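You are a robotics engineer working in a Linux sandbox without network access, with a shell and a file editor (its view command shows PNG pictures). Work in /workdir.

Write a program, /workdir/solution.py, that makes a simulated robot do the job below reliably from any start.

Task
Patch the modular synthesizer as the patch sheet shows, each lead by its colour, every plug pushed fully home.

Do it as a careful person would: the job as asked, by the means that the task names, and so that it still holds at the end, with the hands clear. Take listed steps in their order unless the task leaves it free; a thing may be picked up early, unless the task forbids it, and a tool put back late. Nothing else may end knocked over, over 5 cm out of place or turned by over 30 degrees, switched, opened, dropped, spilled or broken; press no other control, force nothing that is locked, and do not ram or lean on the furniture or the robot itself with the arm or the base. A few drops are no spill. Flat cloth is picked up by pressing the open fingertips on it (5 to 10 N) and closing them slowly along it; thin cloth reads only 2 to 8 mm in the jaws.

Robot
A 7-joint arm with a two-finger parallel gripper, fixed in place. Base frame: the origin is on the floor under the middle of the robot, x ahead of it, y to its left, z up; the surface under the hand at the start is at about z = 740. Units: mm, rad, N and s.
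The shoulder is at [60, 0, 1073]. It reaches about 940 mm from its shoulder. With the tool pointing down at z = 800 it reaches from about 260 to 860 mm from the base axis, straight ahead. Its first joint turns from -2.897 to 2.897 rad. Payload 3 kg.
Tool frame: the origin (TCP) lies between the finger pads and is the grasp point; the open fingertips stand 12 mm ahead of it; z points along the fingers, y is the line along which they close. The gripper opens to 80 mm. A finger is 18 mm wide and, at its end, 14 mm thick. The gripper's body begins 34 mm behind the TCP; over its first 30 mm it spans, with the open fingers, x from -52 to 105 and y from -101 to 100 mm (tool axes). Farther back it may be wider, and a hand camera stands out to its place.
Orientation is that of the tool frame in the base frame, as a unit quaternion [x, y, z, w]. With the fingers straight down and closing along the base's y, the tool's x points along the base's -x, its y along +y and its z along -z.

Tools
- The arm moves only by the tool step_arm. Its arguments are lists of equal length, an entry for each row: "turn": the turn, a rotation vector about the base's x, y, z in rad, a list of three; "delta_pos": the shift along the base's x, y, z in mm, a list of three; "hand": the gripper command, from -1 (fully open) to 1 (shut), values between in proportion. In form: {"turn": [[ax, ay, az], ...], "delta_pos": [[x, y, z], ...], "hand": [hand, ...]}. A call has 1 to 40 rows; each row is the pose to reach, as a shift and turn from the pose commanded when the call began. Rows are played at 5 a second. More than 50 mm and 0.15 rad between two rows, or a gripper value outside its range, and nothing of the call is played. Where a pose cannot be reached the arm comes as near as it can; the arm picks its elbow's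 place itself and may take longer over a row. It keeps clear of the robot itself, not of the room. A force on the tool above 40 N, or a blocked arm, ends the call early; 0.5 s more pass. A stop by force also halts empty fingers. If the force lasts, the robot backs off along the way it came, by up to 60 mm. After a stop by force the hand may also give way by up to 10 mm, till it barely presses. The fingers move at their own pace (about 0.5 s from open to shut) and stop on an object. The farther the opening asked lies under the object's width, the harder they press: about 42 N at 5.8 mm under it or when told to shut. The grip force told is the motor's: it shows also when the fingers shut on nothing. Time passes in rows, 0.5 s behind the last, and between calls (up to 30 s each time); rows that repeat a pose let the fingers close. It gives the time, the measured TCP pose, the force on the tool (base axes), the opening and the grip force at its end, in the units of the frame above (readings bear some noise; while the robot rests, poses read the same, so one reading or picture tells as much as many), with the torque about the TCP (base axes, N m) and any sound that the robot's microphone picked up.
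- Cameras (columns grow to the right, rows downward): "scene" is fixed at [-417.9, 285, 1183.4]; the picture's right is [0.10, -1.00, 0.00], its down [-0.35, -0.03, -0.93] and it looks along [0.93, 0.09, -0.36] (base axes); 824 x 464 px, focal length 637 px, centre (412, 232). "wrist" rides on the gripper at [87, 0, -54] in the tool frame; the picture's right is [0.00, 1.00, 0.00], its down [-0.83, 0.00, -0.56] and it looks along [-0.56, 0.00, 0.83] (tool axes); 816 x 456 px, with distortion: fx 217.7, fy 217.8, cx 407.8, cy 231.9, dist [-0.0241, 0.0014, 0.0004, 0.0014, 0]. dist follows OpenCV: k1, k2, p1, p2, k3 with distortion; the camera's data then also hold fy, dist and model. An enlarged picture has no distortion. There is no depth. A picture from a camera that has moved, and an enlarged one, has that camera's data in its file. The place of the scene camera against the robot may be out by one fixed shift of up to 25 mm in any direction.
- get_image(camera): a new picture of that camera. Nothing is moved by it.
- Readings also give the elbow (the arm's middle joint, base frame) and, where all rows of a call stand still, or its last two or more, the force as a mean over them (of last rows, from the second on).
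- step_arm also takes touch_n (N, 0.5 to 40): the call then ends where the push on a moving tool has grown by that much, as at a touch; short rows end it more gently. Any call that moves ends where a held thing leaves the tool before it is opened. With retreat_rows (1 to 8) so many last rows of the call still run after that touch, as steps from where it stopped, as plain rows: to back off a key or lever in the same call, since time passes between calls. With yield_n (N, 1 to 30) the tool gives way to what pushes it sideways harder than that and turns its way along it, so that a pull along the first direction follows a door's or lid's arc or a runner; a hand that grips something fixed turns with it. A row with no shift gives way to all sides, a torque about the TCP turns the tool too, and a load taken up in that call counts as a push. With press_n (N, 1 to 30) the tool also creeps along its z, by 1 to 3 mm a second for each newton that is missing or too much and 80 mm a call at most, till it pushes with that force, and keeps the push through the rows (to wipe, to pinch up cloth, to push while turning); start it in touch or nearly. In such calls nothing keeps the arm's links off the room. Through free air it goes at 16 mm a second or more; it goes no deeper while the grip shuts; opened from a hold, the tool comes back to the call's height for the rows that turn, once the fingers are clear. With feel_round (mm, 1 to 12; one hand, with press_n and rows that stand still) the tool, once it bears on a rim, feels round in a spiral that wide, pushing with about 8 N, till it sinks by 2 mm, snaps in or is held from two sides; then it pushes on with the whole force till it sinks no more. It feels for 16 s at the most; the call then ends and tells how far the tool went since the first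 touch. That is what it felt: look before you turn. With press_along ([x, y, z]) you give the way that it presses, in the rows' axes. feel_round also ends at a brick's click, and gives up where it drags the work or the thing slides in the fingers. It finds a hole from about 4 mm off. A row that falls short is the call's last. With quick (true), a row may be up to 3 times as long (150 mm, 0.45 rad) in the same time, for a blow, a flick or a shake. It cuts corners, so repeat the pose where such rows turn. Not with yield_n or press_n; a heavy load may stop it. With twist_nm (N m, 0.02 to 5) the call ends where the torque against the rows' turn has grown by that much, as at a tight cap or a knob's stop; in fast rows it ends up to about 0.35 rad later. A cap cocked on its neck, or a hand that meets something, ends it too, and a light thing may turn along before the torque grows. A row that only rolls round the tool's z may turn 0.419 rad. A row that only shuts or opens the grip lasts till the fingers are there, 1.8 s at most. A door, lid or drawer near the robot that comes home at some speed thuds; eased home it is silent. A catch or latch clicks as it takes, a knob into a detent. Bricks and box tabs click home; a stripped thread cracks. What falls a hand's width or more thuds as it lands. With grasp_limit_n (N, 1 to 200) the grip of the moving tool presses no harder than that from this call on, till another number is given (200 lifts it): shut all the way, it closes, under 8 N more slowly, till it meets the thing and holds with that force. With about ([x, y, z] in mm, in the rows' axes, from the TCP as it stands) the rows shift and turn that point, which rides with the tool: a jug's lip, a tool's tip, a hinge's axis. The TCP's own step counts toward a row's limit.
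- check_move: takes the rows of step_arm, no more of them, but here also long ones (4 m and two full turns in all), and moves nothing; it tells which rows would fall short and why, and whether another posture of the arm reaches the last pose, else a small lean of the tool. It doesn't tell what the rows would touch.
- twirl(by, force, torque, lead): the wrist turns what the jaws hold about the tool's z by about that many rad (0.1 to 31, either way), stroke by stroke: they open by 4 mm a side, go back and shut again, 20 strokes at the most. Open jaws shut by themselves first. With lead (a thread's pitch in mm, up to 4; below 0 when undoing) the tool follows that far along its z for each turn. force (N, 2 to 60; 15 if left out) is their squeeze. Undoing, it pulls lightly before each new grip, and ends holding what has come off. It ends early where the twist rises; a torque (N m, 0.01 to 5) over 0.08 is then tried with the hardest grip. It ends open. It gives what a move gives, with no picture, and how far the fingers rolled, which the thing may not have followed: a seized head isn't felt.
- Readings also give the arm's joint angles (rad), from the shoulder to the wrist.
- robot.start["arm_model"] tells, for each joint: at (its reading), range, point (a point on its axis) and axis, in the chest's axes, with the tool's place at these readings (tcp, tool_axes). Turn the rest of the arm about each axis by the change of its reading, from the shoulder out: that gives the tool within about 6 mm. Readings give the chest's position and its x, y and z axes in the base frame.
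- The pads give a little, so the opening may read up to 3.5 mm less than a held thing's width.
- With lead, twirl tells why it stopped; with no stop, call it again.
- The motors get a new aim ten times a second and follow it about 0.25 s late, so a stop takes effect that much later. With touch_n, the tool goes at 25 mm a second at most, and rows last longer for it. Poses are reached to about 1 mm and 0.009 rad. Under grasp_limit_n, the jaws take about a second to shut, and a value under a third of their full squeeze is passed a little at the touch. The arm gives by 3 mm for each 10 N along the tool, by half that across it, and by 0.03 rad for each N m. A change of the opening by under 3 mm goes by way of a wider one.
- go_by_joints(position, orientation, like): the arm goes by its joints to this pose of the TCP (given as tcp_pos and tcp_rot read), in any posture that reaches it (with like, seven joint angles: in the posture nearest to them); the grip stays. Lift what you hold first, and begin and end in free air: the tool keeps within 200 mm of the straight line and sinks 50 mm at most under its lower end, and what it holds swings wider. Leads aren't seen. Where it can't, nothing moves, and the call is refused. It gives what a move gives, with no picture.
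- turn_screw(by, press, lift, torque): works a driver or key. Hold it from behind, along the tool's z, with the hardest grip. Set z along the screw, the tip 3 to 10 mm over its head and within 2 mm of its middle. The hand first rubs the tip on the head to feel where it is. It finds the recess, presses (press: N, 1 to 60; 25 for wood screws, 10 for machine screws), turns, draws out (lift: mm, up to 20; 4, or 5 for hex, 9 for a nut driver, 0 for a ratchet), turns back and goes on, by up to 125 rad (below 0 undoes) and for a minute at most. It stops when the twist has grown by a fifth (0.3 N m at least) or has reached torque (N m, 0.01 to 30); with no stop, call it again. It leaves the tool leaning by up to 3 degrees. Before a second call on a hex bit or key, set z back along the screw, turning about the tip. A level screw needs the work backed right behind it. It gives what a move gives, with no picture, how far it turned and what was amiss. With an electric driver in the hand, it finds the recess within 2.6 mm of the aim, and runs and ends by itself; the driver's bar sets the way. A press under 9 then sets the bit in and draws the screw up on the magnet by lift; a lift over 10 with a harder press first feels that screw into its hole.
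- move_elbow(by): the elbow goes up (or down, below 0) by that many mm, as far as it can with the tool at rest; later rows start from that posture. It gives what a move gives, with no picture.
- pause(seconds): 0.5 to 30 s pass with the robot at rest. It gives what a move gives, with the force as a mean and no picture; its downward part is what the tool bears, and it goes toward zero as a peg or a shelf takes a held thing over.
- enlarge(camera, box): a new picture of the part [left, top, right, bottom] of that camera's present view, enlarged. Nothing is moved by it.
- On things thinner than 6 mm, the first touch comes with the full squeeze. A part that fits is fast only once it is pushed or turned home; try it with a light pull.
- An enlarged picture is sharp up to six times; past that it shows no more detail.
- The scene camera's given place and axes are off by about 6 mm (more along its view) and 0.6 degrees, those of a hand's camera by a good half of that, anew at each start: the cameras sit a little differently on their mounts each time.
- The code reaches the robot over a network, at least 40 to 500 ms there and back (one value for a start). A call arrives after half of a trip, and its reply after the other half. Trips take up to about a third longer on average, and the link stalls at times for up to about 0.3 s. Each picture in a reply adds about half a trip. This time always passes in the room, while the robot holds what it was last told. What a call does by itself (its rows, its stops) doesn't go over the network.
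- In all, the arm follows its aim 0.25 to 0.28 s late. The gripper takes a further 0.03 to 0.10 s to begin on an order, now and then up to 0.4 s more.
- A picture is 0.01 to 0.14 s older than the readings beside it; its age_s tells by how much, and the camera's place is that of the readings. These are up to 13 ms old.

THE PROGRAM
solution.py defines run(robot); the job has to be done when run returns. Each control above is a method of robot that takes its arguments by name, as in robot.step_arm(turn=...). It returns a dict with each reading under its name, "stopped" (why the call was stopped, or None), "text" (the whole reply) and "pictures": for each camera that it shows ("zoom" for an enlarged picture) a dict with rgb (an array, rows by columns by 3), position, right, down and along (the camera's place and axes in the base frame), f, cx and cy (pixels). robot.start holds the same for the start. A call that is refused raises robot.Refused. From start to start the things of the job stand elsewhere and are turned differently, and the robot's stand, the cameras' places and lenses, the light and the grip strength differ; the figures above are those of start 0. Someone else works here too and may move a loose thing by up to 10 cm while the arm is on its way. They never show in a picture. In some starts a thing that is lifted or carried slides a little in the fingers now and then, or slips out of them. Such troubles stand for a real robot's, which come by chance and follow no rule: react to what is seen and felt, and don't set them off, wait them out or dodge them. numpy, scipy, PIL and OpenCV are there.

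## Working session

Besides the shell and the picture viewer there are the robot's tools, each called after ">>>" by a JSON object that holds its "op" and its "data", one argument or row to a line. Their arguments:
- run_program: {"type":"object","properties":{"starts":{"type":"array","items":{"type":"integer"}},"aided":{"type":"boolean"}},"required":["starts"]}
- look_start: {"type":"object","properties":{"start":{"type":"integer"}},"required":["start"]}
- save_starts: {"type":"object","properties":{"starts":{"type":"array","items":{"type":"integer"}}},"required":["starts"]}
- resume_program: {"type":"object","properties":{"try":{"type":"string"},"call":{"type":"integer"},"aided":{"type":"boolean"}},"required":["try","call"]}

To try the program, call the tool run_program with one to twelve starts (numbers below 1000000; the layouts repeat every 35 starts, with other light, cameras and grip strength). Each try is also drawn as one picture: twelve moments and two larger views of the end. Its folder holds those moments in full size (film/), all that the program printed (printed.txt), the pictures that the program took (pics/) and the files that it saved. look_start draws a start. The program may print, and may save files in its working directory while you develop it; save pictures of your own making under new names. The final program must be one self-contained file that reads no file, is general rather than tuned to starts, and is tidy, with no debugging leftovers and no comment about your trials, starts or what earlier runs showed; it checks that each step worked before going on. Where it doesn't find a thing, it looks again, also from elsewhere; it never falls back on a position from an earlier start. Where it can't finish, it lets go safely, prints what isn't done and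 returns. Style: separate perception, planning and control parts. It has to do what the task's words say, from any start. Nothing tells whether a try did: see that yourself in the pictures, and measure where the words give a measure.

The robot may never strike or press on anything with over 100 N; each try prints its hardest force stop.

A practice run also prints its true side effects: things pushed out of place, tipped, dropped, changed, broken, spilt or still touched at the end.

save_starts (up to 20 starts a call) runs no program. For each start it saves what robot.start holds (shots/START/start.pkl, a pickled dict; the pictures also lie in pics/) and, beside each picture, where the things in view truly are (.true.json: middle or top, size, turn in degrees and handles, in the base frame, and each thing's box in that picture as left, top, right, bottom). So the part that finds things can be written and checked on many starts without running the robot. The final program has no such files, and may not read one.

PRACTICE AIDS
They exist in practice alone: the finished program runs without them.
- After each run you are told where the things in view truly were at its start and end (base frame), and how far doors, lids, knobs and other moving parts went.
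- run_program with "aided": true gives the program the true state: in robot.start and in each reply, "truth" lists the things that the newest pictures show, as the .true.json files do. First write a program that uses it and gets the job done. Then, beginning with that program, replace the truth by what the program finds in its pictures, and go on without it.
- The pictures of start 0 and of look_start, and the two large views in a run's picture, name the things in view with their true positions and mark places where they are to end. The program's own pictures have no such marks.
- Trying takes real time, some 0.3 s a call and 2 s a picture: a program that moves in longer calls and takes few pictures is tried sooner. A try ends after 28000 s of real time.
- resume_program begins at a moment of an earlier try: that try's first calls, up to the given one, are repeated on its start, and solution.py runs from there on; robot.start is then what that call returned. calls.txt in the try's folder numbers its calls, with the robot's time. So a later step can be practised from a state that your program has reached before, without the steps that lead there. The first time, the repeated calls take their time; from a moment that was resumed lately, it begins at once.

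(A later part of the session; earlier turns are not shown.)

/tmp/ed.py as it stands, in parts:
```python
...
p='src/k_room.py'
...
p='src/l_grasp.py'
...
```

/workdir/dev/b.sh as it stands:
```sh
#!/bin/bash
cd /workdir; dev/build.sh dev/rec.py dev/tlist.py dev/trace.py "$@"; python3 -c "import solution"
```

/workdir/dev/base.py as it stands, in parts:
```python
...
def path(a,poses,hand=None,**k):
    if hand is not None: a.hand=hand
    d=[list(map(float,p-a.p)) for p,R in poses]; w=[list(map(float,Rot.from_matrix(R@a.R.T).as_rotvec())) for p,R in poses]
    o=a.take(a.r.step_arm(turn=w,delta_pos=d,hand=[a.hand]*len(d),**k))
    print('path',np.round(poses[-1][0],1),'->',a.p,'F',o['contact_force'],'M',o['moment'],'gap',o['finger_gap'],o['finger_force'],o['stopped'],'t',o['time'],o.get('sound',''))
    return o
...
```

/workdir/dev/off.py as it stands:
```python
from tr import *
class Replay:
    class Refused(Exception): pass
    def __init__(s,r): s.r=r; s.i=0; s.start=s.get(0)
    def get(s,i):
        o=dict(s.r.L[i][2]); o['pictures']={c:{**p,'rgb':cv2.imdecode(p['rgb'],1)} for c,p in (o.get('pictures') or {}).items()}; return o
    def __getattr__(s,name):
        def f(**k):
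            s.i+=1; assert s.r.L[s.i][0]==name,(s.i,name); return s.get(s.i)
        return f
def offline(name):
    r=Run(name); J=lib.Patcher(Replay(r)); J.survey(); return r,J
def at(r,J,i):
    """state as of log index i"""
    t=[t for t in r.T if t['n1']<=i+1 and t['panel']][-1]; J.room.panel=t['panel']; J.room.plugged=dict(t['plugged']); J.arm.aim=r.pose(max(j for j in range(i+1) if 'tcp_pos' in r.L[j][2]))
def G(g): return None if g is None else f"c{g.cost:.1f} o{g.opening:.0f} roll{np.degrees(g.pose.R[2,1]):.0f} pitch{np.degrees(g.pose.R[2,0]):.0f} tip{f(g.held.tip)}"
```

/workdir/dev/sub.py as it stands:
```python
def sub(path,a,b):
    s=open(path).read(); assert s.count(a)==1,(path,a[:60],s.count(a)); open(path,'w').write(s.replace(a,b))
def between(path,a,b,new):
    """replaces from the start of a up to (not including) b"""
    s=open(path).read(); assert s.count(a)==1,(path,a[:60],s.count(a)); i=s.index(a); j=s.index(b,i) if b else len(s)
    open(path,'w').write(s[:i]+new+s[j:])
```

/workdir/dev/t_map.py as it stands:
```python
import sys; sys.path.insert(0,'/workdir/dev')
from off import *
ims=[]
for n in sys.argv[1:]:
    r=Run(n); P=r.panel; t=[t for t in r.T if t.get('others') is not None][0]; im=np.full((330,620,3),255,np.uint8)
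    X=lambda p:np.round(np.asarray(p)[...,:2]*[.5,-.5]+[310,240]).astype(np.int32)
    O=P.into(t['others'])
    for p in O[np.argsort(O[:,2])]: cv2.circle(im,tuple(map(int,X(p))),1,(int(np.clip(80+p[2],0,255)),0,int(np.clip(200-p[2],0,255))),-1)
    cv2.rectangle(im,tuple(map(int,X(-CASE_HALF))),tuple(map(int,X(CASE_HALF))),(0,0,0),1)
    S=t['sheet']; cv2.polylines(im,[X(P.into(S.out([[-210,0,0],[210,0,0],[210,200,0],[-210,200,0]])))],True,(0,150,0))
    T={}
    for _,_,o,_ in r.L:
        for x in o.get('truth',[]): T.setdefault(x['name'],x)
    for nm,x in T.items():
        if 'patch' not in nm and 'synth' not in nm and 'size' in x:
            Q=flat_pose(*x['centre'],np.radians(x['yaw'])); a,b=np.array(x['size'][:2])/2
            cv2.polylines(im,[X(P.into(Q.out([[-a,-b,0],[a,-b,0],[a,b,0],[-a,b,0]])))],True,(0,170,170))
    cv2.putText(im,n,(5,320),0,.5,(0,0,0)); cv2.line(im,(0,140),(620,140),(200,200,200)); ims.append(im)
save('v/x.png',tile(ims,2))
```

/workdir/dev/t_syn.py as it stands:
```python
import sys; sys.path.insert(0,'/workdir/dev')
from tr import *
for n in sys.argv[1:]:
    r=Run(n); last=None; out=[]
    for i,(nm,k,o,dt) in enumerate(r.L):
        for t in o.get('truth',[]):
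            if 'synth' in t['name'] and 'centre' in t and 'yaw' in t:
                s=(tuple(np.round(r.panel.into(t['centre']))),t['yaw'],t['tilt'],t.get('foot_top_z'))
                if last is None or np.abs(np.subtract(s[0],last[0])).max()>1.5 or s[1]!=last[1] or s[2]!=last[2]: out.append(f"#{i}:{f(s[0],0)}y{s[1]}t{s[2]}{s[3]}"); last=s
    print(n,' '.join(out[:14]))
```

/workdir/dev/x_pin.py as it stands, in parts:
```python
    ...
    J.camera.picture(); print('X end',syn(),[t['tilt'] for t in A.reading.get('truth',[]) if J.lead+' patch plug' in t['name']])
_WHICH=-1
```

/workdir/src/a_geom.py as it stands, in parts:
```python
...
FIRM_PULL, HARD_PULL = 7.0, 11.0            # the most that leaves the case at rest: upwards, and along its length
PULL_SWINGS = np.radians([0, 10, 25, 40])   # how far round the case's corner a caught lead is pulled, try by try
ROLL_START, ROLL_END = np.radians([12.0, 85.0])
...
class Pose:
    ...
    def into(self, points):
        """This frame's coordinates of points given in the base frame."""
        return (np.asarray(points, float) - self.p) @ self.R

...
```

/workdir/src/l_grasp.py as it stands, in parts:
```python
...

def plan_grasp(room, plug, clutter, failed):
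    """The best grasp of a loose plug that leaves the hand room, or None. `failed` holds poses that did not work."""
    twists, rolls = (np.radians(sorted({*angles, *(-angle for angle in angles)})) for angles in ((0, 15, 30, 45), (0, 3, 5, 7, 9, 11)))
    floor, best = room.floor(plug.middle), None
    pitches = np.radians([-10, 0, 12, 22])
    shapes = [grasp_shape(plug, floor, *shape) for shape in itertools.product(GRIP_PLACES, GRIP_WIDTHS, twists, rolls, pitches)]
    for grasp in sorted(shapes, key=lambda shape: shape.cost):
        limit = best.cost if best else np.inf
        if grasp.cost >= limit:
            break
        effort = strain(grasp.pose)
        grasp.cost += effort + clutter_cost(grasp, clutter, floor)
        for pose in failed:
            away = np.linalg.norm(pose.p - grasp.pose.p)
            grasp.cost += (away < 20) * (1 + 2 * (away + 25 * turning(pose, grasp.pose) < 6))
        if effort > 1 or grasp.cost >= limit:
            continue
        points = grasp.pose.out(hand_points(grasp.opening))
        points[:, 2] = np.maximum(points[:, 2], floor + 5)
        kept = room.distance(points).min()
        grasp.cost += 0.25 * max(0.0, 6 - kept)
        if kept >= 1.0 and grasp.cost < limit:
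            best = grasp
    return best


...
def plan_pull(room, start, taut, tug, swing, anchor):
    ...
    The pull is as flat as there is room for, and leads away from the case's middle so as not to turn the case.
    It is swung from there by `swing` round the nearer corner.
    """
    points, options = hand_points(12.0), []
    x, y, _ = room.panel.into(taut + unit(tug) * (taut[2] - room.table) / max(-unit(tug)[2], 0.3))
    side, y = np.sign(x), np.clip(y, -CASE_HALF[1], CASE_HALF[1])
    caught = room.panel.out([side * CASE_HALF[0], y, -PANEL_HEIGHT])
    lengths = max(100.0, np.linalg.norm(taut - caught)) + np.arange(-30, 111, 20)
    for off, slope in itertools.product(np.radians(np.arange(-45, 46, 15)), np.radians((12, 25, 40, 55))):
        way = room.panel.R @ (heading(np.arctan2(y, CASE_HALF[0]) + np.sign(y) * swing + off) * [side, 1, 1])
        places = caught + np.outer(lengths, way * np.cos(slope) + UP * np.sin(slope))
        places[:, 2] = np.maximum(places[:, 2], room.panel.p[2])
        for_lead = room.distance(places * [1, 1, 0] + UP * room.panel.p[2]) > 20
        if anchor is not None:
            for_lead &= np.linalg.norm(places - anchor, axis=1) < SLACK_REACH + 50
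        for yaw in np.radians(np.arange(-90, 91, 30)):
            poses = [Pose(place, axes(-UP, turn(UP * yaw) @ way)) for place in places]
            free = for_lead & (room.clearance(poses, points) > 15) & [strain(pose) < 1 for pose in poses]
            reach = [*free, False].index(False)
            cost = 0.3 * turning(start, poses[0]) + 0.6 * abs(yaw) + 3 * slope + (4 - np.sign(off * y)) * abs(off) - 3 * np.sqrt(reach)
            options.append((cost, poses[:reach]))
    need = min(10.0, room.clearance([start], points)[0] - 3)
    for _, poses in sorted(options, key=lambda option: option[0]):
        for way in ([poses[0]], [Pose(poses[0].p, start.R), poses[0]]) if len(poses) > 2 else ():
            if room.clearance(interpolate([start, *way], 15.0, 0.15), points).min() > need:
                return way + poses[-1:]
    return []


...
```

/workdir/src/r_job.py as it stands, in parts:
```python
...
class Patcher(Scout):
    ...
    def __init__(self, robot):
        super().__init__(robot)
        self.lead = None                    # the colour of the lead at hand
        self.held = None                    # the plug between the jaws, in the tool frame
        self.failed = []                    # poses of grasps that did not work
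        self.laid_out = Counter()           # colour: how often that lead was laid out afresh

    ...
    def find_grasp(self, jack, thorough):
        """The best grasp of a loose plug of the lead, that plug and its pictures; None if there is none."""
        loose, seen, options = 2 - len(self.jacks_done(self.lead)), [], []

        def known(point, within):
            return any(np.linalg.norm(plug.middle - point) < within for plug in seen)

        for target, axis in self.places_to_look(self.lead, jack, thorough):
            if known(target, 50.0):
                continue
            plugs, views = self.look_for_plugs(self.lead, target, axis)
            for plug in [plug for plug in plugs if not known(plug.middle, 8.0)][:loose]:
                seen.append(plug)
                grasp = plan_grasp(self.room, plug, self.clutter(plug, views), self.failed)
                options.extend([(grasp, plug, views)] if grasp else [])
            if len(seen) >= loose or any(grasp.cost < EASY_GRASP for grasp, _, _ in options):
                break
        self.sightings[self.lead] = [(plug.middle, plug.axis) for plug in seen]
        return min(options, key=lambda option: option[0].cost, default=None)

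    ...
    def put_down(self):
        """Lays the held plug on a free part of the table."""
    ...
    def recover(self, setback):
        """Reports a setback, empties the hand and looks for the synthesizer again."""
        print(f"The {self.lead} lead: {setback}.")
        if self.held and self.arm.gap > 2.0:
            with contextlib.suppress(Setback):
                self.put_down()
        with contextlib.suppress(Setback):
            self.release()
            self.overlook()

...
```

```bash
cd /workdir && python3 dev/t_syn.py 035_start49 034_start49 031_start49| cut -c1-400; python3 dev/calls.py 035_start49 27-62 | cut -c1-170; python3 dev/t_map.py 035_start49 034_start30
```

```text
035_start49 #0:(1,1,-24)y-42.0t0[740.0, 797.0] #33:(-0,-0,-24)y-41.0t0[740.0, 797.0] #63:(-6,-20,-24)y-34.0t0[740.0, 796.0]
034_start49 #0:(0,1,-24)y-42.0t0[740.0, 797.0] #34:(0,1,-24)y-41.0t0[740.0, 797.0] #40:(-1,-2,-24)y-40.0t0[740.0, 797.0] #41:(-1,-4,-24)y-40.0t0[740.0, 797.0] #42:(-2,-6,-24)y-39.0t0[740.0, 797.0] #61:(-7,-26,-24)y-32.0t0[740.0, 796.0]
031_start49 #0:(1,1,-23)y-42.0t0[740.0, 797.0] #32:(1,1,-23)y-41.0t0[740.0, 797.0] #33:(1,1,-23)y-42.0t0[740.0, 797.0]
27 enlarge
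28 t42 r2 d(1,1,-13) h0.55  -> (-262.7,-27.8,-16.5) y-118 z(6,-3) F(-0,0,0) g17.9/0  |r(9.1,2.7,30.0)t90 z745
29 t45 r14 d(0,0,-21) h0.55 touch=2.5 -> (-261.7,-26.8,-36.6) y-118 z(6,-3) F(0,1,1) g17.9/0 stopped in row 11: the force on th |r(10.4,0.6,10.0)t90 z745
30 t46 r1 d(0,0,0) h1.00 lim=6.0 -> (-261.7,-26.8,-36.6) y-118 z(6,-3) F(-0,1,-0) g10.5/7  |r(9.5,0.3,10.1)t90 z745
31 t48 r3 d(0,0,12) h1.00 lim=200.0 -> (-262.7,-24.9,-24.7) y-118 z(6,-3) F(-1,0,0) g9.8/23  |r(10.0,0.4,9.9)t90 z757
32 t54 r20 d(432,-44,225) h1.00 touch=3.5 -> (-261.2,-25.0,118.8) y-118 z(6,-3) F(1,1,-2) g9.8/23 stopped in row 5:  |r(10.1,0.3,9.4)t92 z901
33 t56 r5 d(0,0,6) h1.00  -> (-262.2,-25.2,123.3) y-118 z(6,-3) F(3,2,-3) g9.8/23  |r(10.3,-0.0,10.0)t93 z905
34 t57 r2 d(0,0,-45) h1.00  -> (-260.8,-24.8,80.0) y-117 z(6,-3) F(0,-1,0) g9.8/23  |r(10.4,0.7,9.6)t92 z862
35 t60 r19 d(432,-44,120) h1.00 touch=3.5 -> (-258.7,-24.5,126.4) y-118 z(6,-3) F(-0,0,-2) g9.8/23 stopped in row 2:  |r(9.6,-0.7,9.2)t97 z909
36 t62 r5 d(0,0,6) h1.00  -> (-259.2,-25.1,131.5) y-118 z(6,-3) F(3,1,-4) g9.8/23  |r(9.7,-0.5,9.2)t97 z914
37 t63 r2 d(-3,-2,-52) h1.00  -> (-265.6,-26.9,81.2) y-118 z(6,-3) F(-0,-0,0) g9.8/24  |r(9.7,-0.6,8.9)t97 z864
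38 t64 r1 d(-3,20,4) h1.00  -> (-268.9,-8.2,85.0) y-126 z(5,-3) F(1,-1,-1) g9.8/23  |r(10.0,0.0,9.5)t96 z867
39 t66 r1 d(-3,20,4) h1.00  -> (-270.6,13.2,88.3) y-133 z(4,-2) F(-1,-1,-0) g9.8/23  |r(9.7,0.4,9.7)t96 z870
40 t66 r1 d(-3,20,4) h1.00  -> (-274.2,34.1,92.5) y-141 z(4,-2) F(0,0,-0) g9.8/23  |r(9.7,-0.1,8.8)t96 z875
41 t67 r1 d(-3,20,4) h1.00  -> (-277.3,52.2,95.8) y-149 z(3,-1) F(0,0,0) g9.8/23  |r(9.5,-0.1,9.1)t96 z878
42 t68 r1 d(-3,20,4) h1.00  -> (-279.4,72.1,100.1) y-157 z(2,-1) F(1,0,-0) g9.8/23  |r(9.4,0.2,9.5)t96 z882
43 t69 r1 d(-3,20,4) h1.00  -> (-281.7,92.7,103.2) y-164 z(1,-0) F(1,1,1) g9.8/23  |r(9.6,-0.2,8.7)t97 z886
44 t70 r1 d(-3,20,4) h1.00  -> (-284.3,113.2,107.6) y-172 z(-0,0) F(0,-0,-1) g9.8/23  |r(10.2,0.2,9.2)t97 z890
45 t71 r1 d(-4,2,6) h1.00  -> (-288.2,114.0,112.6) y-172 z(-0,0) F(0,0,0) g9.8/23  |r(9.8,0.3,9.2)t97 z895
46 t72 r1 d(-4,2,6) h1.00  -> (-293.3,115.7,119.7) y-172 z(-0,0) F(1,-1,0) g9.8/23  |r(9.7,-0.5,9.3)t97 z902
47 t72 r1 d(-4,2,6) h1.00  -> (-297.3,116.9,125.2) y-172 z(-0,0) F(0,-1,-2) g9.8/23  |r(9.8,0.1,8.8)t97 z908
48 t73 r1 d(-4,2,6) h1.00  -> (-301.1,118.6,130.1) y-172 z(-0,0) F(3,-1,-4) g9.8/23  |r(10.1,0.1,8.7)t97 z913
49 t74 r1 d(-4,2,6) h1.00  -> (-304.5,119.3,133.6) y-172 z(0,0) F(4,-1,-4) g9.8/24  |r(9.6,-0.5,9.2)t99 z916
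50 t75 r1 d(-4,2,6) h1.00  -> (-308.2,120.6,140.5) y-172 z(0,0) F(4,-2,-6) g9.8/24  |r(9.2,0.5,8.1)t109 z924
51 t76 r1 d(-4,2,6) h1.00  -> (-312.9,121.3,146.1) y-172 z(0,-0) F(4,-2,-7) g9.9/23  |r(8.8,-0.0,8.7)t112 z929
52 t77 r1 d(-4,2,6) h1.00  -> (-316.5,123.6,152.7) y-172 z(0,-0) F(4,-2,-6) g9.4/23  |r(8.5,0.0,8.3)t133 z936
53 t78 r1 d(-4,2,6) h1.00  -> (-320.9,125.9,160.2) y-172 z(0,-0) F(4,-2,-6) g9.4/23  |r(9.0,0.2,8.8)t136 z943
54 t78 r1 d(-4,2,6) h1.00  -> (-323.8,126.9,166.1) y-172 z(0,-0) F(4,-3,-6) g9.4/23  |r(8.2,-0.1,8.7)t136 z949
55 t79 r1 d(-4,2,6) h1.00  -> (-327.7,127.8,172.5) y-172 z(0,-0) F(6,-2,-6) g9.4/22  |r(8.3,0.6,9.1)t136 z955
56 t80 r1 d(-4,2,6) h1.00  -> (-331.9,129.6,177.3) y-172 z(0,-0) F(4,-3,-7) g9.5/22  |r(7.7,-0.3,8.9)t138 z960
57 t81 r1 d(-4,2,6) h1.00  -> (-336.1,131.6,183.9) y-172 z(0,-0) F(5,-4,-8) g9.5/23  |r(8.3,0.2,9.5)t138 z966
58 t82 r1 d(-4,2,6) h1.00  -> (-342.1,133.9,191.1) y-172 z(0,-0) F(5,-1,-6) g9.7/23  |r(6.5,-0.6,14.7)t138 z968
59 t83 r1 d(-4,2,6) h1.00  -> (-347.7,136.4,204.3) y-172 z(-0,0) F(1,0,-0) g0.5/0 heard: thud stopped in row 1: the held thing l 
60 t84 r1 d(0,4,3) h1.00  -> (-347.3,139.4,206.3) y-172 z(0,0) F(-0,-0,-0) g0.5/0  
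61 t85 r1 d(-4,2,6) h1.00  -> (-351.2,141.9,212.5) y-172 z(0,0) F(1,-1,-1) g0.5/0  
62 t86 r1 d(-4,2,6) h1.00  -> (-356.1,144.1,219.2) y-172 z(0,0) F(-0,1,-1) g0.5/0  
```

View /workdir/runs/035_start49/film.png

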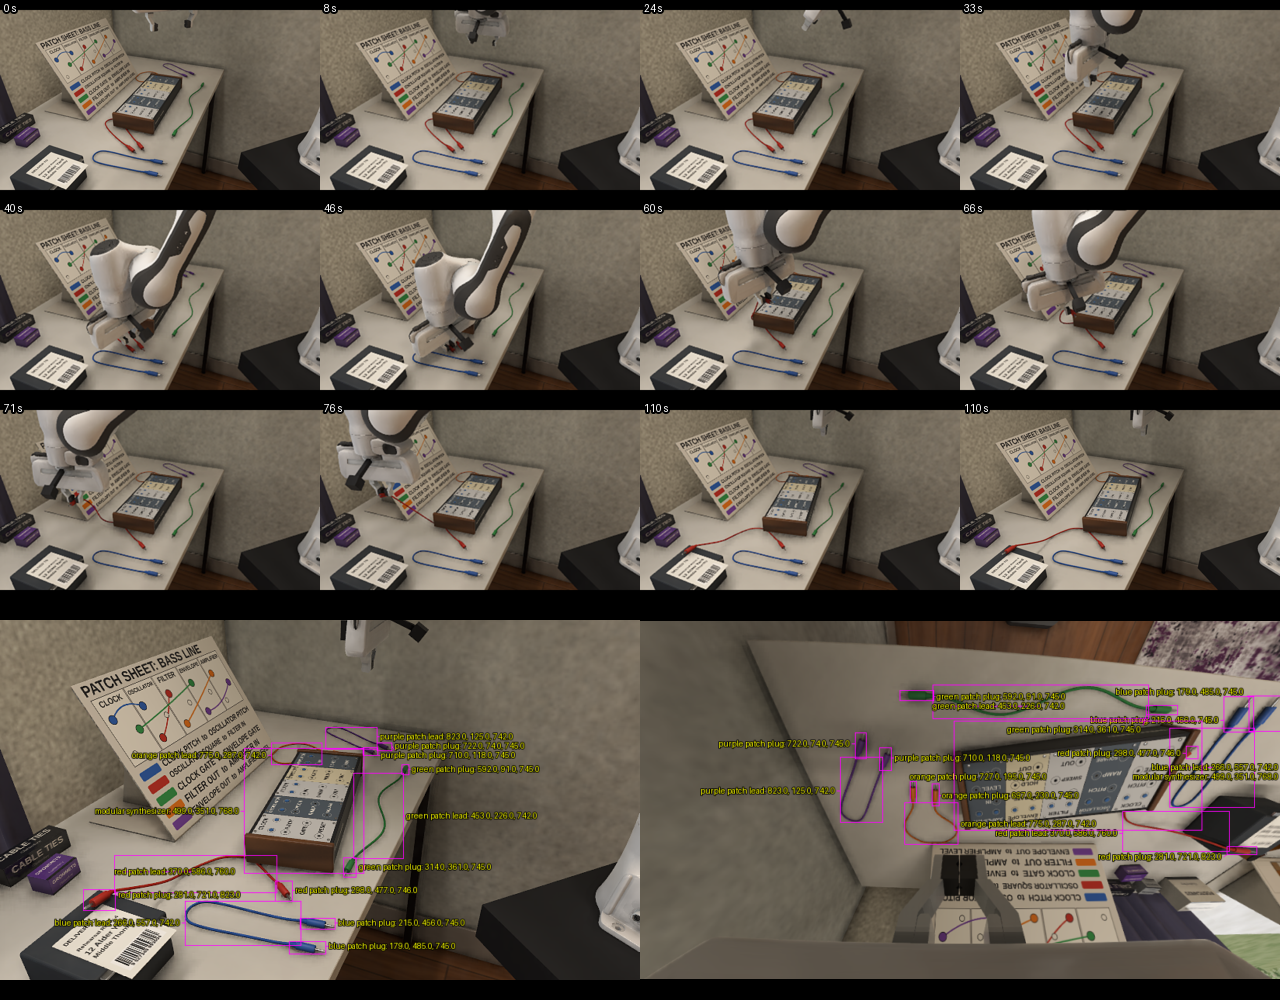

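```bash
cd /workdir && for d in runs/031_*; do echo $d; grep "^X" $d/printed.txt | cut -c1-110 | awk 'NR<=4 || /up|plan/ || NR%3==0'; done | head -70
```

```text
runs/031_start46
X picked red [-257.2,-21.9,-46.6] []
X up ('[-253.3,-14.9,159.2]', np.float64(-1.0)) []
X plan ['[-327.8,115.9,47.2]', '[-402.8,159.2,97.2]'] 0.0
X   [-362.2,134.8,70.3] [2.2,-1.1,-1.5] []
X   [-371.1,140.9,75.9] [3.4,-1.7,-1.7] []
X   [-384.8,149.5,84.6] [6.,-2.4,-4.4] []
X   [-401.,158.1,95.1] [5.5,-2.9,-3.6] []
X up ('[-403.5,157.6,294.8]', np.float64(-1.0)) []
X plan ['[-527.4,30.,149.2]', '[-596.7,30.,189.2]'] 0.0
X up ('[-592.5,28.9,249.1]', np.float64(-1.0)) []
X plan ['[-419.7,30.,365.]', '[-459.7,30.,434.3]'] 0.0
runs/031_start49
X picked red [-265.,-34.6,-46.6] [('[0.6,0.5]', -42.0, 797.0)]
X up ('[-262.7,-25.6,118.2]', np.float64(-1.0)) [('[0.6,0.5]', -42.0, 797.0)]
X plan ['[-304.8,102.6,31.9]', '[-379.8,145.9,81.9]'] 0.0
X   [-339.1,123.5,53.1] [2.4,-0.9,-1.2] []
X   [-349.3,129.2,58.1] [2.7,-1.7,-2.4] []
X   [-365.1,139.5,68.9] [5.6,-2.7,-4.1] []
X up ('[-375.2,145.5,90.2]', np.float64(-1.0)) []
X plan ['[-378.5,83.4,67.2]', '[-462.1,105.9,117.2]'] 0.0
X   [-403.7,90.9,79.6] [3.8,-0.9,-2.6] []
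X   [-419.9,94.7,89.3] [6.,-1.5,-3.1] []
X up ('[-463.7,105.2,200.2]', np.float64(-1.0)) []
X plan ['[-488.8,30.,126.9]', '[-575.4,30.,176.9]'] 0.0
runs/031_start58
X picked orange [269.7,-51.4,-46.6] [('[0.7,1.]', -49.0, 796.0)]
X up ('[267.9,-51.3,136.2]', np.float64(1.0)) [('[0.8,-0.4]', -50.0, 796.0)]
X plan ['[275.7,126.7,84.8]', '[325.7,176.7,155.5]'] 0.0
X   [303.9,155.7,124.4] [-3.2,-2.4,-3.5] []
X   [311.,161.3,130.] [-4.4,-4.2,-6.4] []
X up ('[325.8,174.6,317.1]', np.float64(1.0)) []
X plan ['[317.9,168.9,288.1]', '[353.2,204.2,374.7]'] 1.6
X up None []
runs/031_start60
X picked orange [257.8,-69.6,-46.6] [('[-0.9,0.9]', -40.0, 797.0)]
X up ('[251.6,-61.4,106.6]', np.float64(1.0)) [('[-0.3,0.1]', -40.0, 797.0)]
X plan ['[304.2,102.3,31.4]', '[379.2,145.6,81.4]'] 0.0
X   [347.8,127.8,61.6] [-2.7,-0.4,-1.3] []
X   [362.8,136.9,71.2] [-4.1,-1.7,-3.5] []
X up None []
```

View /workdir/v/x.png

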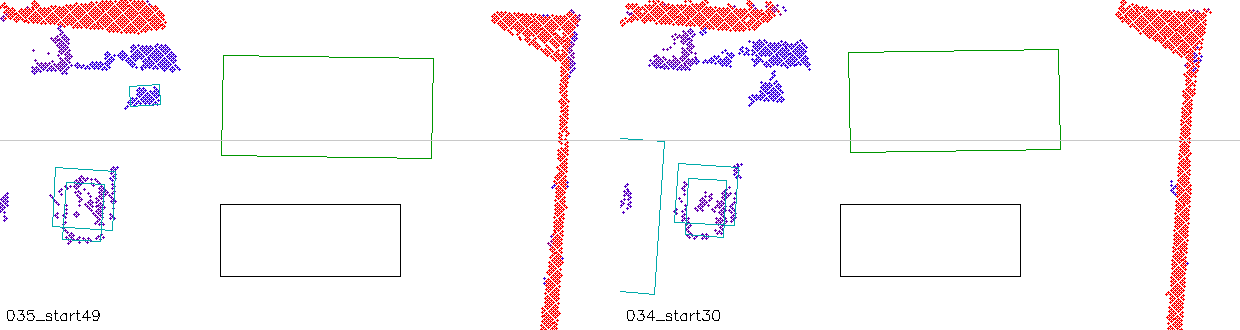

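```bash
cd /workdir && python3 - <<'E'
import sys; sys.path.insert(0,'dev')
from sub import *
sub('src/l_grasp.py','np.radians((12, 25, 40, 55))','np.radians((12, 22, 35))')
sub('src/l_grasp.py','+ 3 * slope +','+ 4 * slope +')
sub('dev/x_pin.py','_WHICH=-1','_WHICH=1')
E
dev/b.sh dev/x_pin.py
```

```text
(no output)
```

>>> {"op": "run_program", "data": {
  "starts": [134,49,60,46],
  "aided": true
}}

```text
start 134: the program ran to its end; ended at 102 s after 63 calls; force stops 0; side effects: orange patch a is still touched; picture: runs/036_start134/film.png
truly, at the start (base frame, mm): blue patch lead middle [732.0, 163.0, 743.0]; blue patch plug middle [620.0, 188.0, 745.0], turned -89.0 degrees; blue patch plug middle [624.0, 118.0, 746.0], turned -77.0 degrees; red patch lead middle [604.0, 137.0, 742.0]; red patch plug middle [512.0, 203.0, 745.0], turned -113.0 degrees; red patch plug middle [494.0, 161.0, 745.0], turned -114.0 degrees; green patch lead middle [432.0, -51.0, 742.0]; green patch plug middle [441.0, 143.0, 745.0], turned 174.0 degrees; green patch plug middle [422.0, -245.0, 745.0], turned 174.0 degrees; orange patch lead middle [554.0, -288.0, 742.0]; orange patch plug middle [444.0, -315.0, 745.0], turned -64.0 degrees; orange patch plug middle [464.0, -356.0, 745.0], turned -65.0 degrees; purple patch lead middle [546.0, -465.0, 742.0]; purple patch plug middle [447.0, -411.0, 745.0], turned -107.0 degrees; purple patch plug middle [433.0, -455.0, 745.0], turned -107.0 degrees; modular synthesizer middle [596.0, -98.0, 768.0], turned -85.0 degrees
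truly, at the end (base frame, mm): blue patch lead middle [732.0, 163.0, 743.0]; blue patch plug middle [620.0, 188.0, 745.0], turned -89.0 degrees; blue patch plug middle [624.0, 118.0, 746.0], turned -77.0 degrees; red patch lead middle [604.0, 137.0, 742.0]; red patch plug middle [512.0, 203.0, 745.0], turned -113.0 degrees; red patch plug middle [494.0, 161.0, 745.0], turned -114.0 degrees; green patch lead middle [432.0, -51.0, 742.0]; green patch plug middle [441.0, 143.0, 745.0], turned 174.0 degrees; green patch plug middle [422.0, -245.0, 745.0], turned 174.0 degrees; orange patch lead middle [572.0, 2.0, 858.0]; orange patch plug middle [500.0, 65.0, 984.0], turned -86.0 degrees; orange patch plug middle [550.0, -161.0, 798.0], turned -17.0 degrees; purple patch lead middle [544.0, -467.0, 742.0]; purple patch plug middle [442.0, -413.0, 745.0], turned -112.0 degrees; purple patch plug middle [433.0, -455.0, 746.0], turned -107.0 degrees; modular synthesizer middle [596.0, -98.0, 768.0], turned -85.0 degrees
                                                                                                                                                                                                                                                                                                                                                                                                                                                                                                                                                                                                                                                                                                                                                                                                                                                                                                                                                                                                                                                                                                                                                                                                                                                                                                                                                                                                                     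                                                                                                                                                                                                                                                                                                                                                                                                                                                                                                                                                                                                                                                                                                                                                                                                                                                                                                                                                                                                                                                                                                                                                             
RESULT 0 t 102.3

start 49: the program ran to its end; ended at 137 s after 87 calls; force stops 0; side effects: red patch b is still touched; picture: runs/036_start49/film.png
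truly, at the start (base frame, mm): blue patch lead middle [266.0, 557.0, 742.0]; blue patch plug middle [179.0, 485.0, 745.0], turned -39.0 degrees; blue patch plug middle [215.0, 456.0, 745.0], turned -38.0 degrees; red patch lead middle [402.0, 522.0, 742.0]; red patch plug middle [293.0, 511.0, 745.0], turned -69.0 degrees; red patch plug middle [295.0, 482.0, 745.0], turned -80.0 degrees; green patch lead middle [453.0, 226.0, 742.0]; green patch plug middle [314.0, 361.0, 745.0], turned -137.0 degrees; green patch plug middle [592.0, 91.0, 745.0], turned -137.0 degrees; orange patch lead middle [775.0, 287.0, 742.0]; orange patch plug middle [727.0, 195.0, 745.0], turned -50.0 degrees; purple patch lead middle [823.0, 125.0, 742.0]; purple patch plug middle [710.0, 118.0, 745.0], turned -75.0 degrees; purple patch plug middle [722.0, 74.0, 745.0], turned -75.0 degrees; modular synthesizer middle [517.0, 362.0, 768.0], turned -42.0 degrees; address label middle [214.0, 706.0, 815.0], turned -45.0 degrees
truly, at the end (base frame, mm): blue patch lead middle [266.0, 557.0, 742.0]; blue patch plug middle [179.0, 485.0, 745.0], turned -39.0 degrees; blue patch plug middle [215.0, 456.0, 745.0], turned -38.0 degrees; red patch lead middle [659.0, 263.0, 854.0]; red patch plug middle [639.0, 393.0, 748.0], turned -158.0 degrees; red patch plug middle [588.0, 192.0, 986.0], turned -39.0 degrees; green patch lead middle [453.0, 226.0, 742.0]; green patch plug middle [314.0, 361.0, 745.0], turned -137.0 degrees; green patch plug middle [592.0, 91.0, 745.0], turned -137.0 degrees; orange patch lead middle [775.0, 287.0, 742.0]; orange patch plug middle [697.0, 230.0, 745.0], turned -50.0 degrees; orange patch plug middle [727.0, 195.0, 745.0], turned -50.0 degrees; purple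 patch lead middle [823.0, 125.0, 742.0]; purple patch plug middle [710.0, 118.0, 745.0], turned -75.0 degrees; purple patch plug middle [722.0, 74.0, 745.0], turned -75.0 degrees; modular synthesizer middle [512.0, 360.0, 768.0], turned -40.0 degrees
                                                                                                                                                                                                                                                                                                                                                                                                                                                                                                                                                                                                                                                                                                                                                                                                                                                                                                                                                                                                                                                                                                                                                                                                                                                                                                                                                                                                                                                                                                                                                                                                                                                                                                                                                                                                                                                                                                                                                                                                                                                                                                                                                                                                                                    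                                                                                                                                                                                                                                                                                                                                              
RESULT 0 t 136.4

start 60: the program ran to its end; ended at 102 s after 59 calls; force stops 0; side effects: orange patch a is still touched; picture: runs/036_start60/film.png
truly, at the start (base frame, mm): blue patch lead middle [142.0, 581.0, 742.0]; blue patch plug middle [56.0, 502.0, 745.0], turned -26.0 degrees; blue patch plug middle [97.0, 482.0, 745.0], turned -26.0 degrees; red patch lead middle [232.0, 538.0, 742.0]; red patch plug middle [146.0, 465.0, 745.0], turned -38.0 degrees; red patch plug middle [182.0, 437.0, 745.0], turned -38.0 degrees; green patch lead middle [255.0, 216.0, 742.0]; green patch plug middle [126.0, 361.0, 745.0], turned -141.0 degrees; green patch plug middle [384.0, 71.0, 745.0], turned -141.0 degrees; orange patch lead middle [555.0, 213.0, 742.0]; orange patch plug middle [492.0, 119.0, 745.0], turned -22.0 degrees; orange patch plug middle [534.0, 102.0, 745.0], turned -22.0 degrees; purple patch lead middle [768.0, 114.0, 742.0]; purple patch plug middle [656.0, 99.0, 745.0], turned -71.0 degrees; purple patch plug middle [671.0, 56.0, 745.0], turned -71.0 degrees; modular synthesizer middle [381.0, 322.0, 768.0], turned -40.0 degrees
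truly, at the end (base frame, mm): blue patch lead middle [142.0, 581.0, 742.0]; blue patch plug middle [56.0, 502.0, 745.0], turned -26.0 degrees; blue patch plug middle [97.0, 482.0, 745.0], turned -26.0 degrees; red patch lead middle [232.0, 538.0, 742.0]; red patch plug middle [146.0, 465.0, 745.0], turned -38.0 degrees; red patch plug middle [182.0, 437.0, 745.0], turned -38.0 degrees; green patch lead middle [255.0, 216.0, 742.0]; green patch plug middle [126.0, 361.0, 745.0], turned -141.0 degrees; green patch plug middle [384.0, 71.0, 745.0], turned -141.0 degrees; orange patch lead middle [298.0, 335.0, 866.0]; orange patch plug middle [198.0, 366.0, 983.0], turned -36.0 degrees; orange patch plug middle [446.0, 239.0, 798.0], turned -130.0 degrees; purple patch lead middle [768.0, 114.0, 742.0]; purple patch plug middle [656.0, 99.0, 745.0], turned -71.0 degrees; purple patch plug middle [671.0, 56.0, 745.0], turned -71.0 degrees; modular synthesizer middle [380.0, 318.0, 768.0], turned -41.0 degrees
                                                                                                                                                                                                                                                                                                                                                                                                                                                                                                                                                                                                                                                                                                                                                                                                                                                                                                                                                                                                                                                                                                                                                                                                                                                                                                                                                                                                                             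                                                                                                                                                                                                                                                                                                                                                                                                                                                                                                                                                                                                                                                                                                                                                                                                                                                                                                                                                                                                                                                                                                                                                     
RESULT 0 t 101.5

start 46: the program ran to its end; ended at 130 s after 82 calls; force stops 0; side effects: red patch b is still touched; picture: runs/036_start46/film.png
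truly, at the start (base frame, mm): blue patch lead middle [188.0, 631.0, 742.0]; blue patch plug middle [99.0, 556.0, 745.0], turned -26.0 degrees; blue patch plug middle [140.0, 535.0, 745.0], turned -26.0 degrees; red patch lead middle [343.0, 526.0, 742.0]; red patch plug middle [230.0, 517.0, 745.0], turned -74.0 degrees; red patch plug middle [243.0, 473.0, 745.0], turned -74.0 degrees; green patch lead middle [304.0, 271.0, 742.0]; green patch plug middle [165.0, 405.0, 745.0], turned -137.0 degrees; green patch plug middle [444.0, 136.0, 745.0], turned -137.0 degrees; orange patch lead middle [666.0, 256.0, 742.0]; orange patch plug middle [604.0, 201.0, 745.0], turned -21.0 degrees; orange patch plug middle [647.0, 185.0, 745.0], turned -21.0 degrees; purple patch lead middle [780.0, 126.0, 742.0]; purple patch plug middle [670.0, 100.0, 745.0], turned -65.0 degrees; purple patch plug middle [689.0, 58.0, 745.0], turned -65.0 degrees; modular synthesizer middle [434.0, 357.0, 768.0], turned -44.0 degrees
truly, at the end (base frame, mm): blue patch lead middle [187.0, 631.0, 742.0]; blue patch plug middle [99.0, 556.0, 746.0], turned -26.0 degrees; blue patch plug middle [139.0, 536.0, 746.0], turned -27.0 degrees; red patch lead middle [468.0, 280.0, 861.0]; red patch plug middle [316.0, 335.0, 798.0], turned -85.0 degrees; red patch plug middle [503.0, 183.0, 983.0], turned -49.0 degrees; green patch lead middle [303.0, 269.0, 742.0]; green patch plug middle [165.0, 404.0, 745.0], turned -144.0 degrees; green patch plug middle [444.0, 136.0, 746.0], turned -139.0 degrees; orange patch lead middle [666.0, 256.0, 742.0]; orange patch plug middle [604.0, 201.0, 745.0], turned -21.0 degrees; orange patch plug middle [647.0, 185.0, 745.0], turned -21.0 degrees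; purple patch lead middle [780.0, 126.0, 742.0]; purple patch plug middle [670.0, 100.0, 745.0], turned -65.0 degrees; purple patch plug middle [689.0, 58.0, 745.0], turned -65.0 degrees; modular synthesizer middle [397.0, 333.0, 768.0], turned -27.0 degrees
                                                                                                                                                                                                                                                                                                                                                                                                                                                                                                                                                                                                                                                                                                                                                                                                                                                                                                                                                                                                                                                                                                                                                                                                                                                                                                                                                                                                                                                                                                                                                                                                                                                                                                                                                                                                                                                                                                                                                                                                                                                                                                                                                                                                                            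                                                                                                                                                                                                                                                                                                                                                      
RESULT 0 t 130.0
```

```bash
cd /workdir && for d in runs/036_*; do echo $d; grep "^X" $d/printed.txt | cut -c1-220; done
```

```text
runs/036_start134
X picked orange [203.4,-166.3,-46.6] 2 [('[1.1,-0.1]', -85.0)]
X taut [198.2,-153.9,-11.3] [-2.7,6.1,-2.9] at [160.7,-68.8] plan ['[242.9,-93.4,0.]', '[370.7,-142.6,0.]']
X   F 1 2 2 4 7 8 7 7 8 9 8 9 8 8 7 8 8 1 1 1 1 1
X FREE
X end [('[1.1,-0.1]', -85.0)] [99, 90]
runs/036_start46
X picked red [-217.5,-45.2,-46.6] 2 [('[-1.1,-2.2]', -43.0)]
X taut [-212.5,-41.5,-1.1] [1.1,3.8,-4.8] at [-200.8,-0.8] plan ['[-241.6,-17.9,0.]', '[-366.8,-52.,26.7]']
X   F 1 6 10 10 9 10 9 9 9 10 10 10 9 10 10 10 12
X taut [-241.2,-18.6,105.6] [0.9,0.1,-6.1] at [-218.1,-14.8] plan ['[-291.3,-78.9,0.2]', '[-404.,-143.3,52.7]']
X   F 1 1 1 2 1 1 1 1 2 8 10 6 1 0 1 1 1 1 1 0 0 1
X FREE
X end [('[-10.7,-42.9]', -27.0)] [90, 99]
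runs/036_start49
X picked red [-243.5,-55.9,-46.6] 2 [('[0.5,0.6]', -42.0)]
X taut [-235.8,-47.7,-9.8] [3.4,4.,-2.4] at [-177.2,21.6] plan ['[-243.4,29.4,0.]', '[-353.9,42.7,19.2]']
X   F 2 1 1 0 1 1 4 7 10 9 11 9 9 10 11
X taut [-242.5,26.3,84.] [1.7,0.8,-5.] at [-197.3,47.] plan ['[-269.4,88.6,17.7]', '[-358.7,129.7,86.5]']
X   F 1 1 1 1 2 2 5 9 10 11
X taut [-267.7,91.,89.] [2.7,-1.3,-5.8] at [-203.3,58.4] plan ['[-273.6,146.9,0.3]', '[-327.8,197.5,30.3]']
X   F 1 1 1 1 1 1 7 1 1 2 0 1 0 1 1
X FREE
X end [('[-1.9,-4.3]', -40.0)] [73, 114]
runs/036_start60
X picked orange [214.,-83.,-46.6] 2 [('[-0.9,0.9]', -40.0)]
X taut [209.3,-75.5,-4.4] [-0.8,6.2,-3.2] at [197.6,15.9] plan ['[254.4,22.6,0.]', '[371.4,33.,0.]']
X   F 2 1 1 1 1 2 2 3 3 6 6 7 10 1 1 1 1 1 1 1
X FREE
X end [('[0.9,-2.8]', -41.0)] [97, 90]
```

```bash
cd /workdir && python3 - <<'E'
import sys; sys.path.insert(0,'dev')
from sub import *
sub('src/l_grasp.py','np.radians(np.arange(-45, 46, 15)), np.radians((12, 22, 35))','np.radians((0, -7, 7, -15, 15, -30, 30, -45, 45)), np.radians((12, 22, 35))')
sub('src/l_grasp.py','(4 - np.sign(off * y)) * abs(off)','(6 - 1.5 * np.sign(off * y)) * abs(off)')
sub('src/l_grasp.py','UP * room.panel.p[2]) > 20','UP * room.panel.p[2]) > 6')
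sub('src/l_grasp.py','if len(poses) > 2 else ()','if len(poses) > 3 else ()')
sub('src/a_geom.py','np.radians([0, 10, 25, 40])   #','np.radians([0, 0, 10, 25, 40])    #')
sub('dev/x_pin.py','_WHICH=1','_WHICH=-1')
sub('src/r_job.py','''        self.laid_out = Counter() ''','''        self.caught = np.full(3, np.inf)    # where a plug lies by which its lead could not be pulled free
        self.laid_out = Counter() ''')
sub('src/r_job.py','''                options.extend([(grasp, plug, views)] if grasp else [])
''','''                if grasp:
                    grasp.cost += 5.0 * (np.linalg.norm(plug.middle - self.caught) < 40)
                    options.append((grasp, plug, views))
''')
sub('src/r_job.py','''        return min(options, key=lambda option: option[0].cost, default=None)''','''        return min(options, key=lambda option: option[0].cost + end_cost(self.room, option[1]), default=None)''')
sub('src/r_job.py','''                self.put_down()
''','''                self.put_down()
                if isinstance(setback, Caught):
                    self.caught = self.sightings[self.lead][0][0]
''')
sub('src/l_grasp.py','''def plan_grasp(''','''def end_cost(room, plug):
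    """What speaks against a plug that lies near an end of the case: a lead that is caught there comes free best by its outer plug."""
    return float(np.interp(abs(room.panel.into(plug.middle)[0]), (190.0, 300.0), (3.0, 0.0)))


def plan_grasp(''')
E
dev/b.sh dev/x_pin.py
```

```text
(no output)
```

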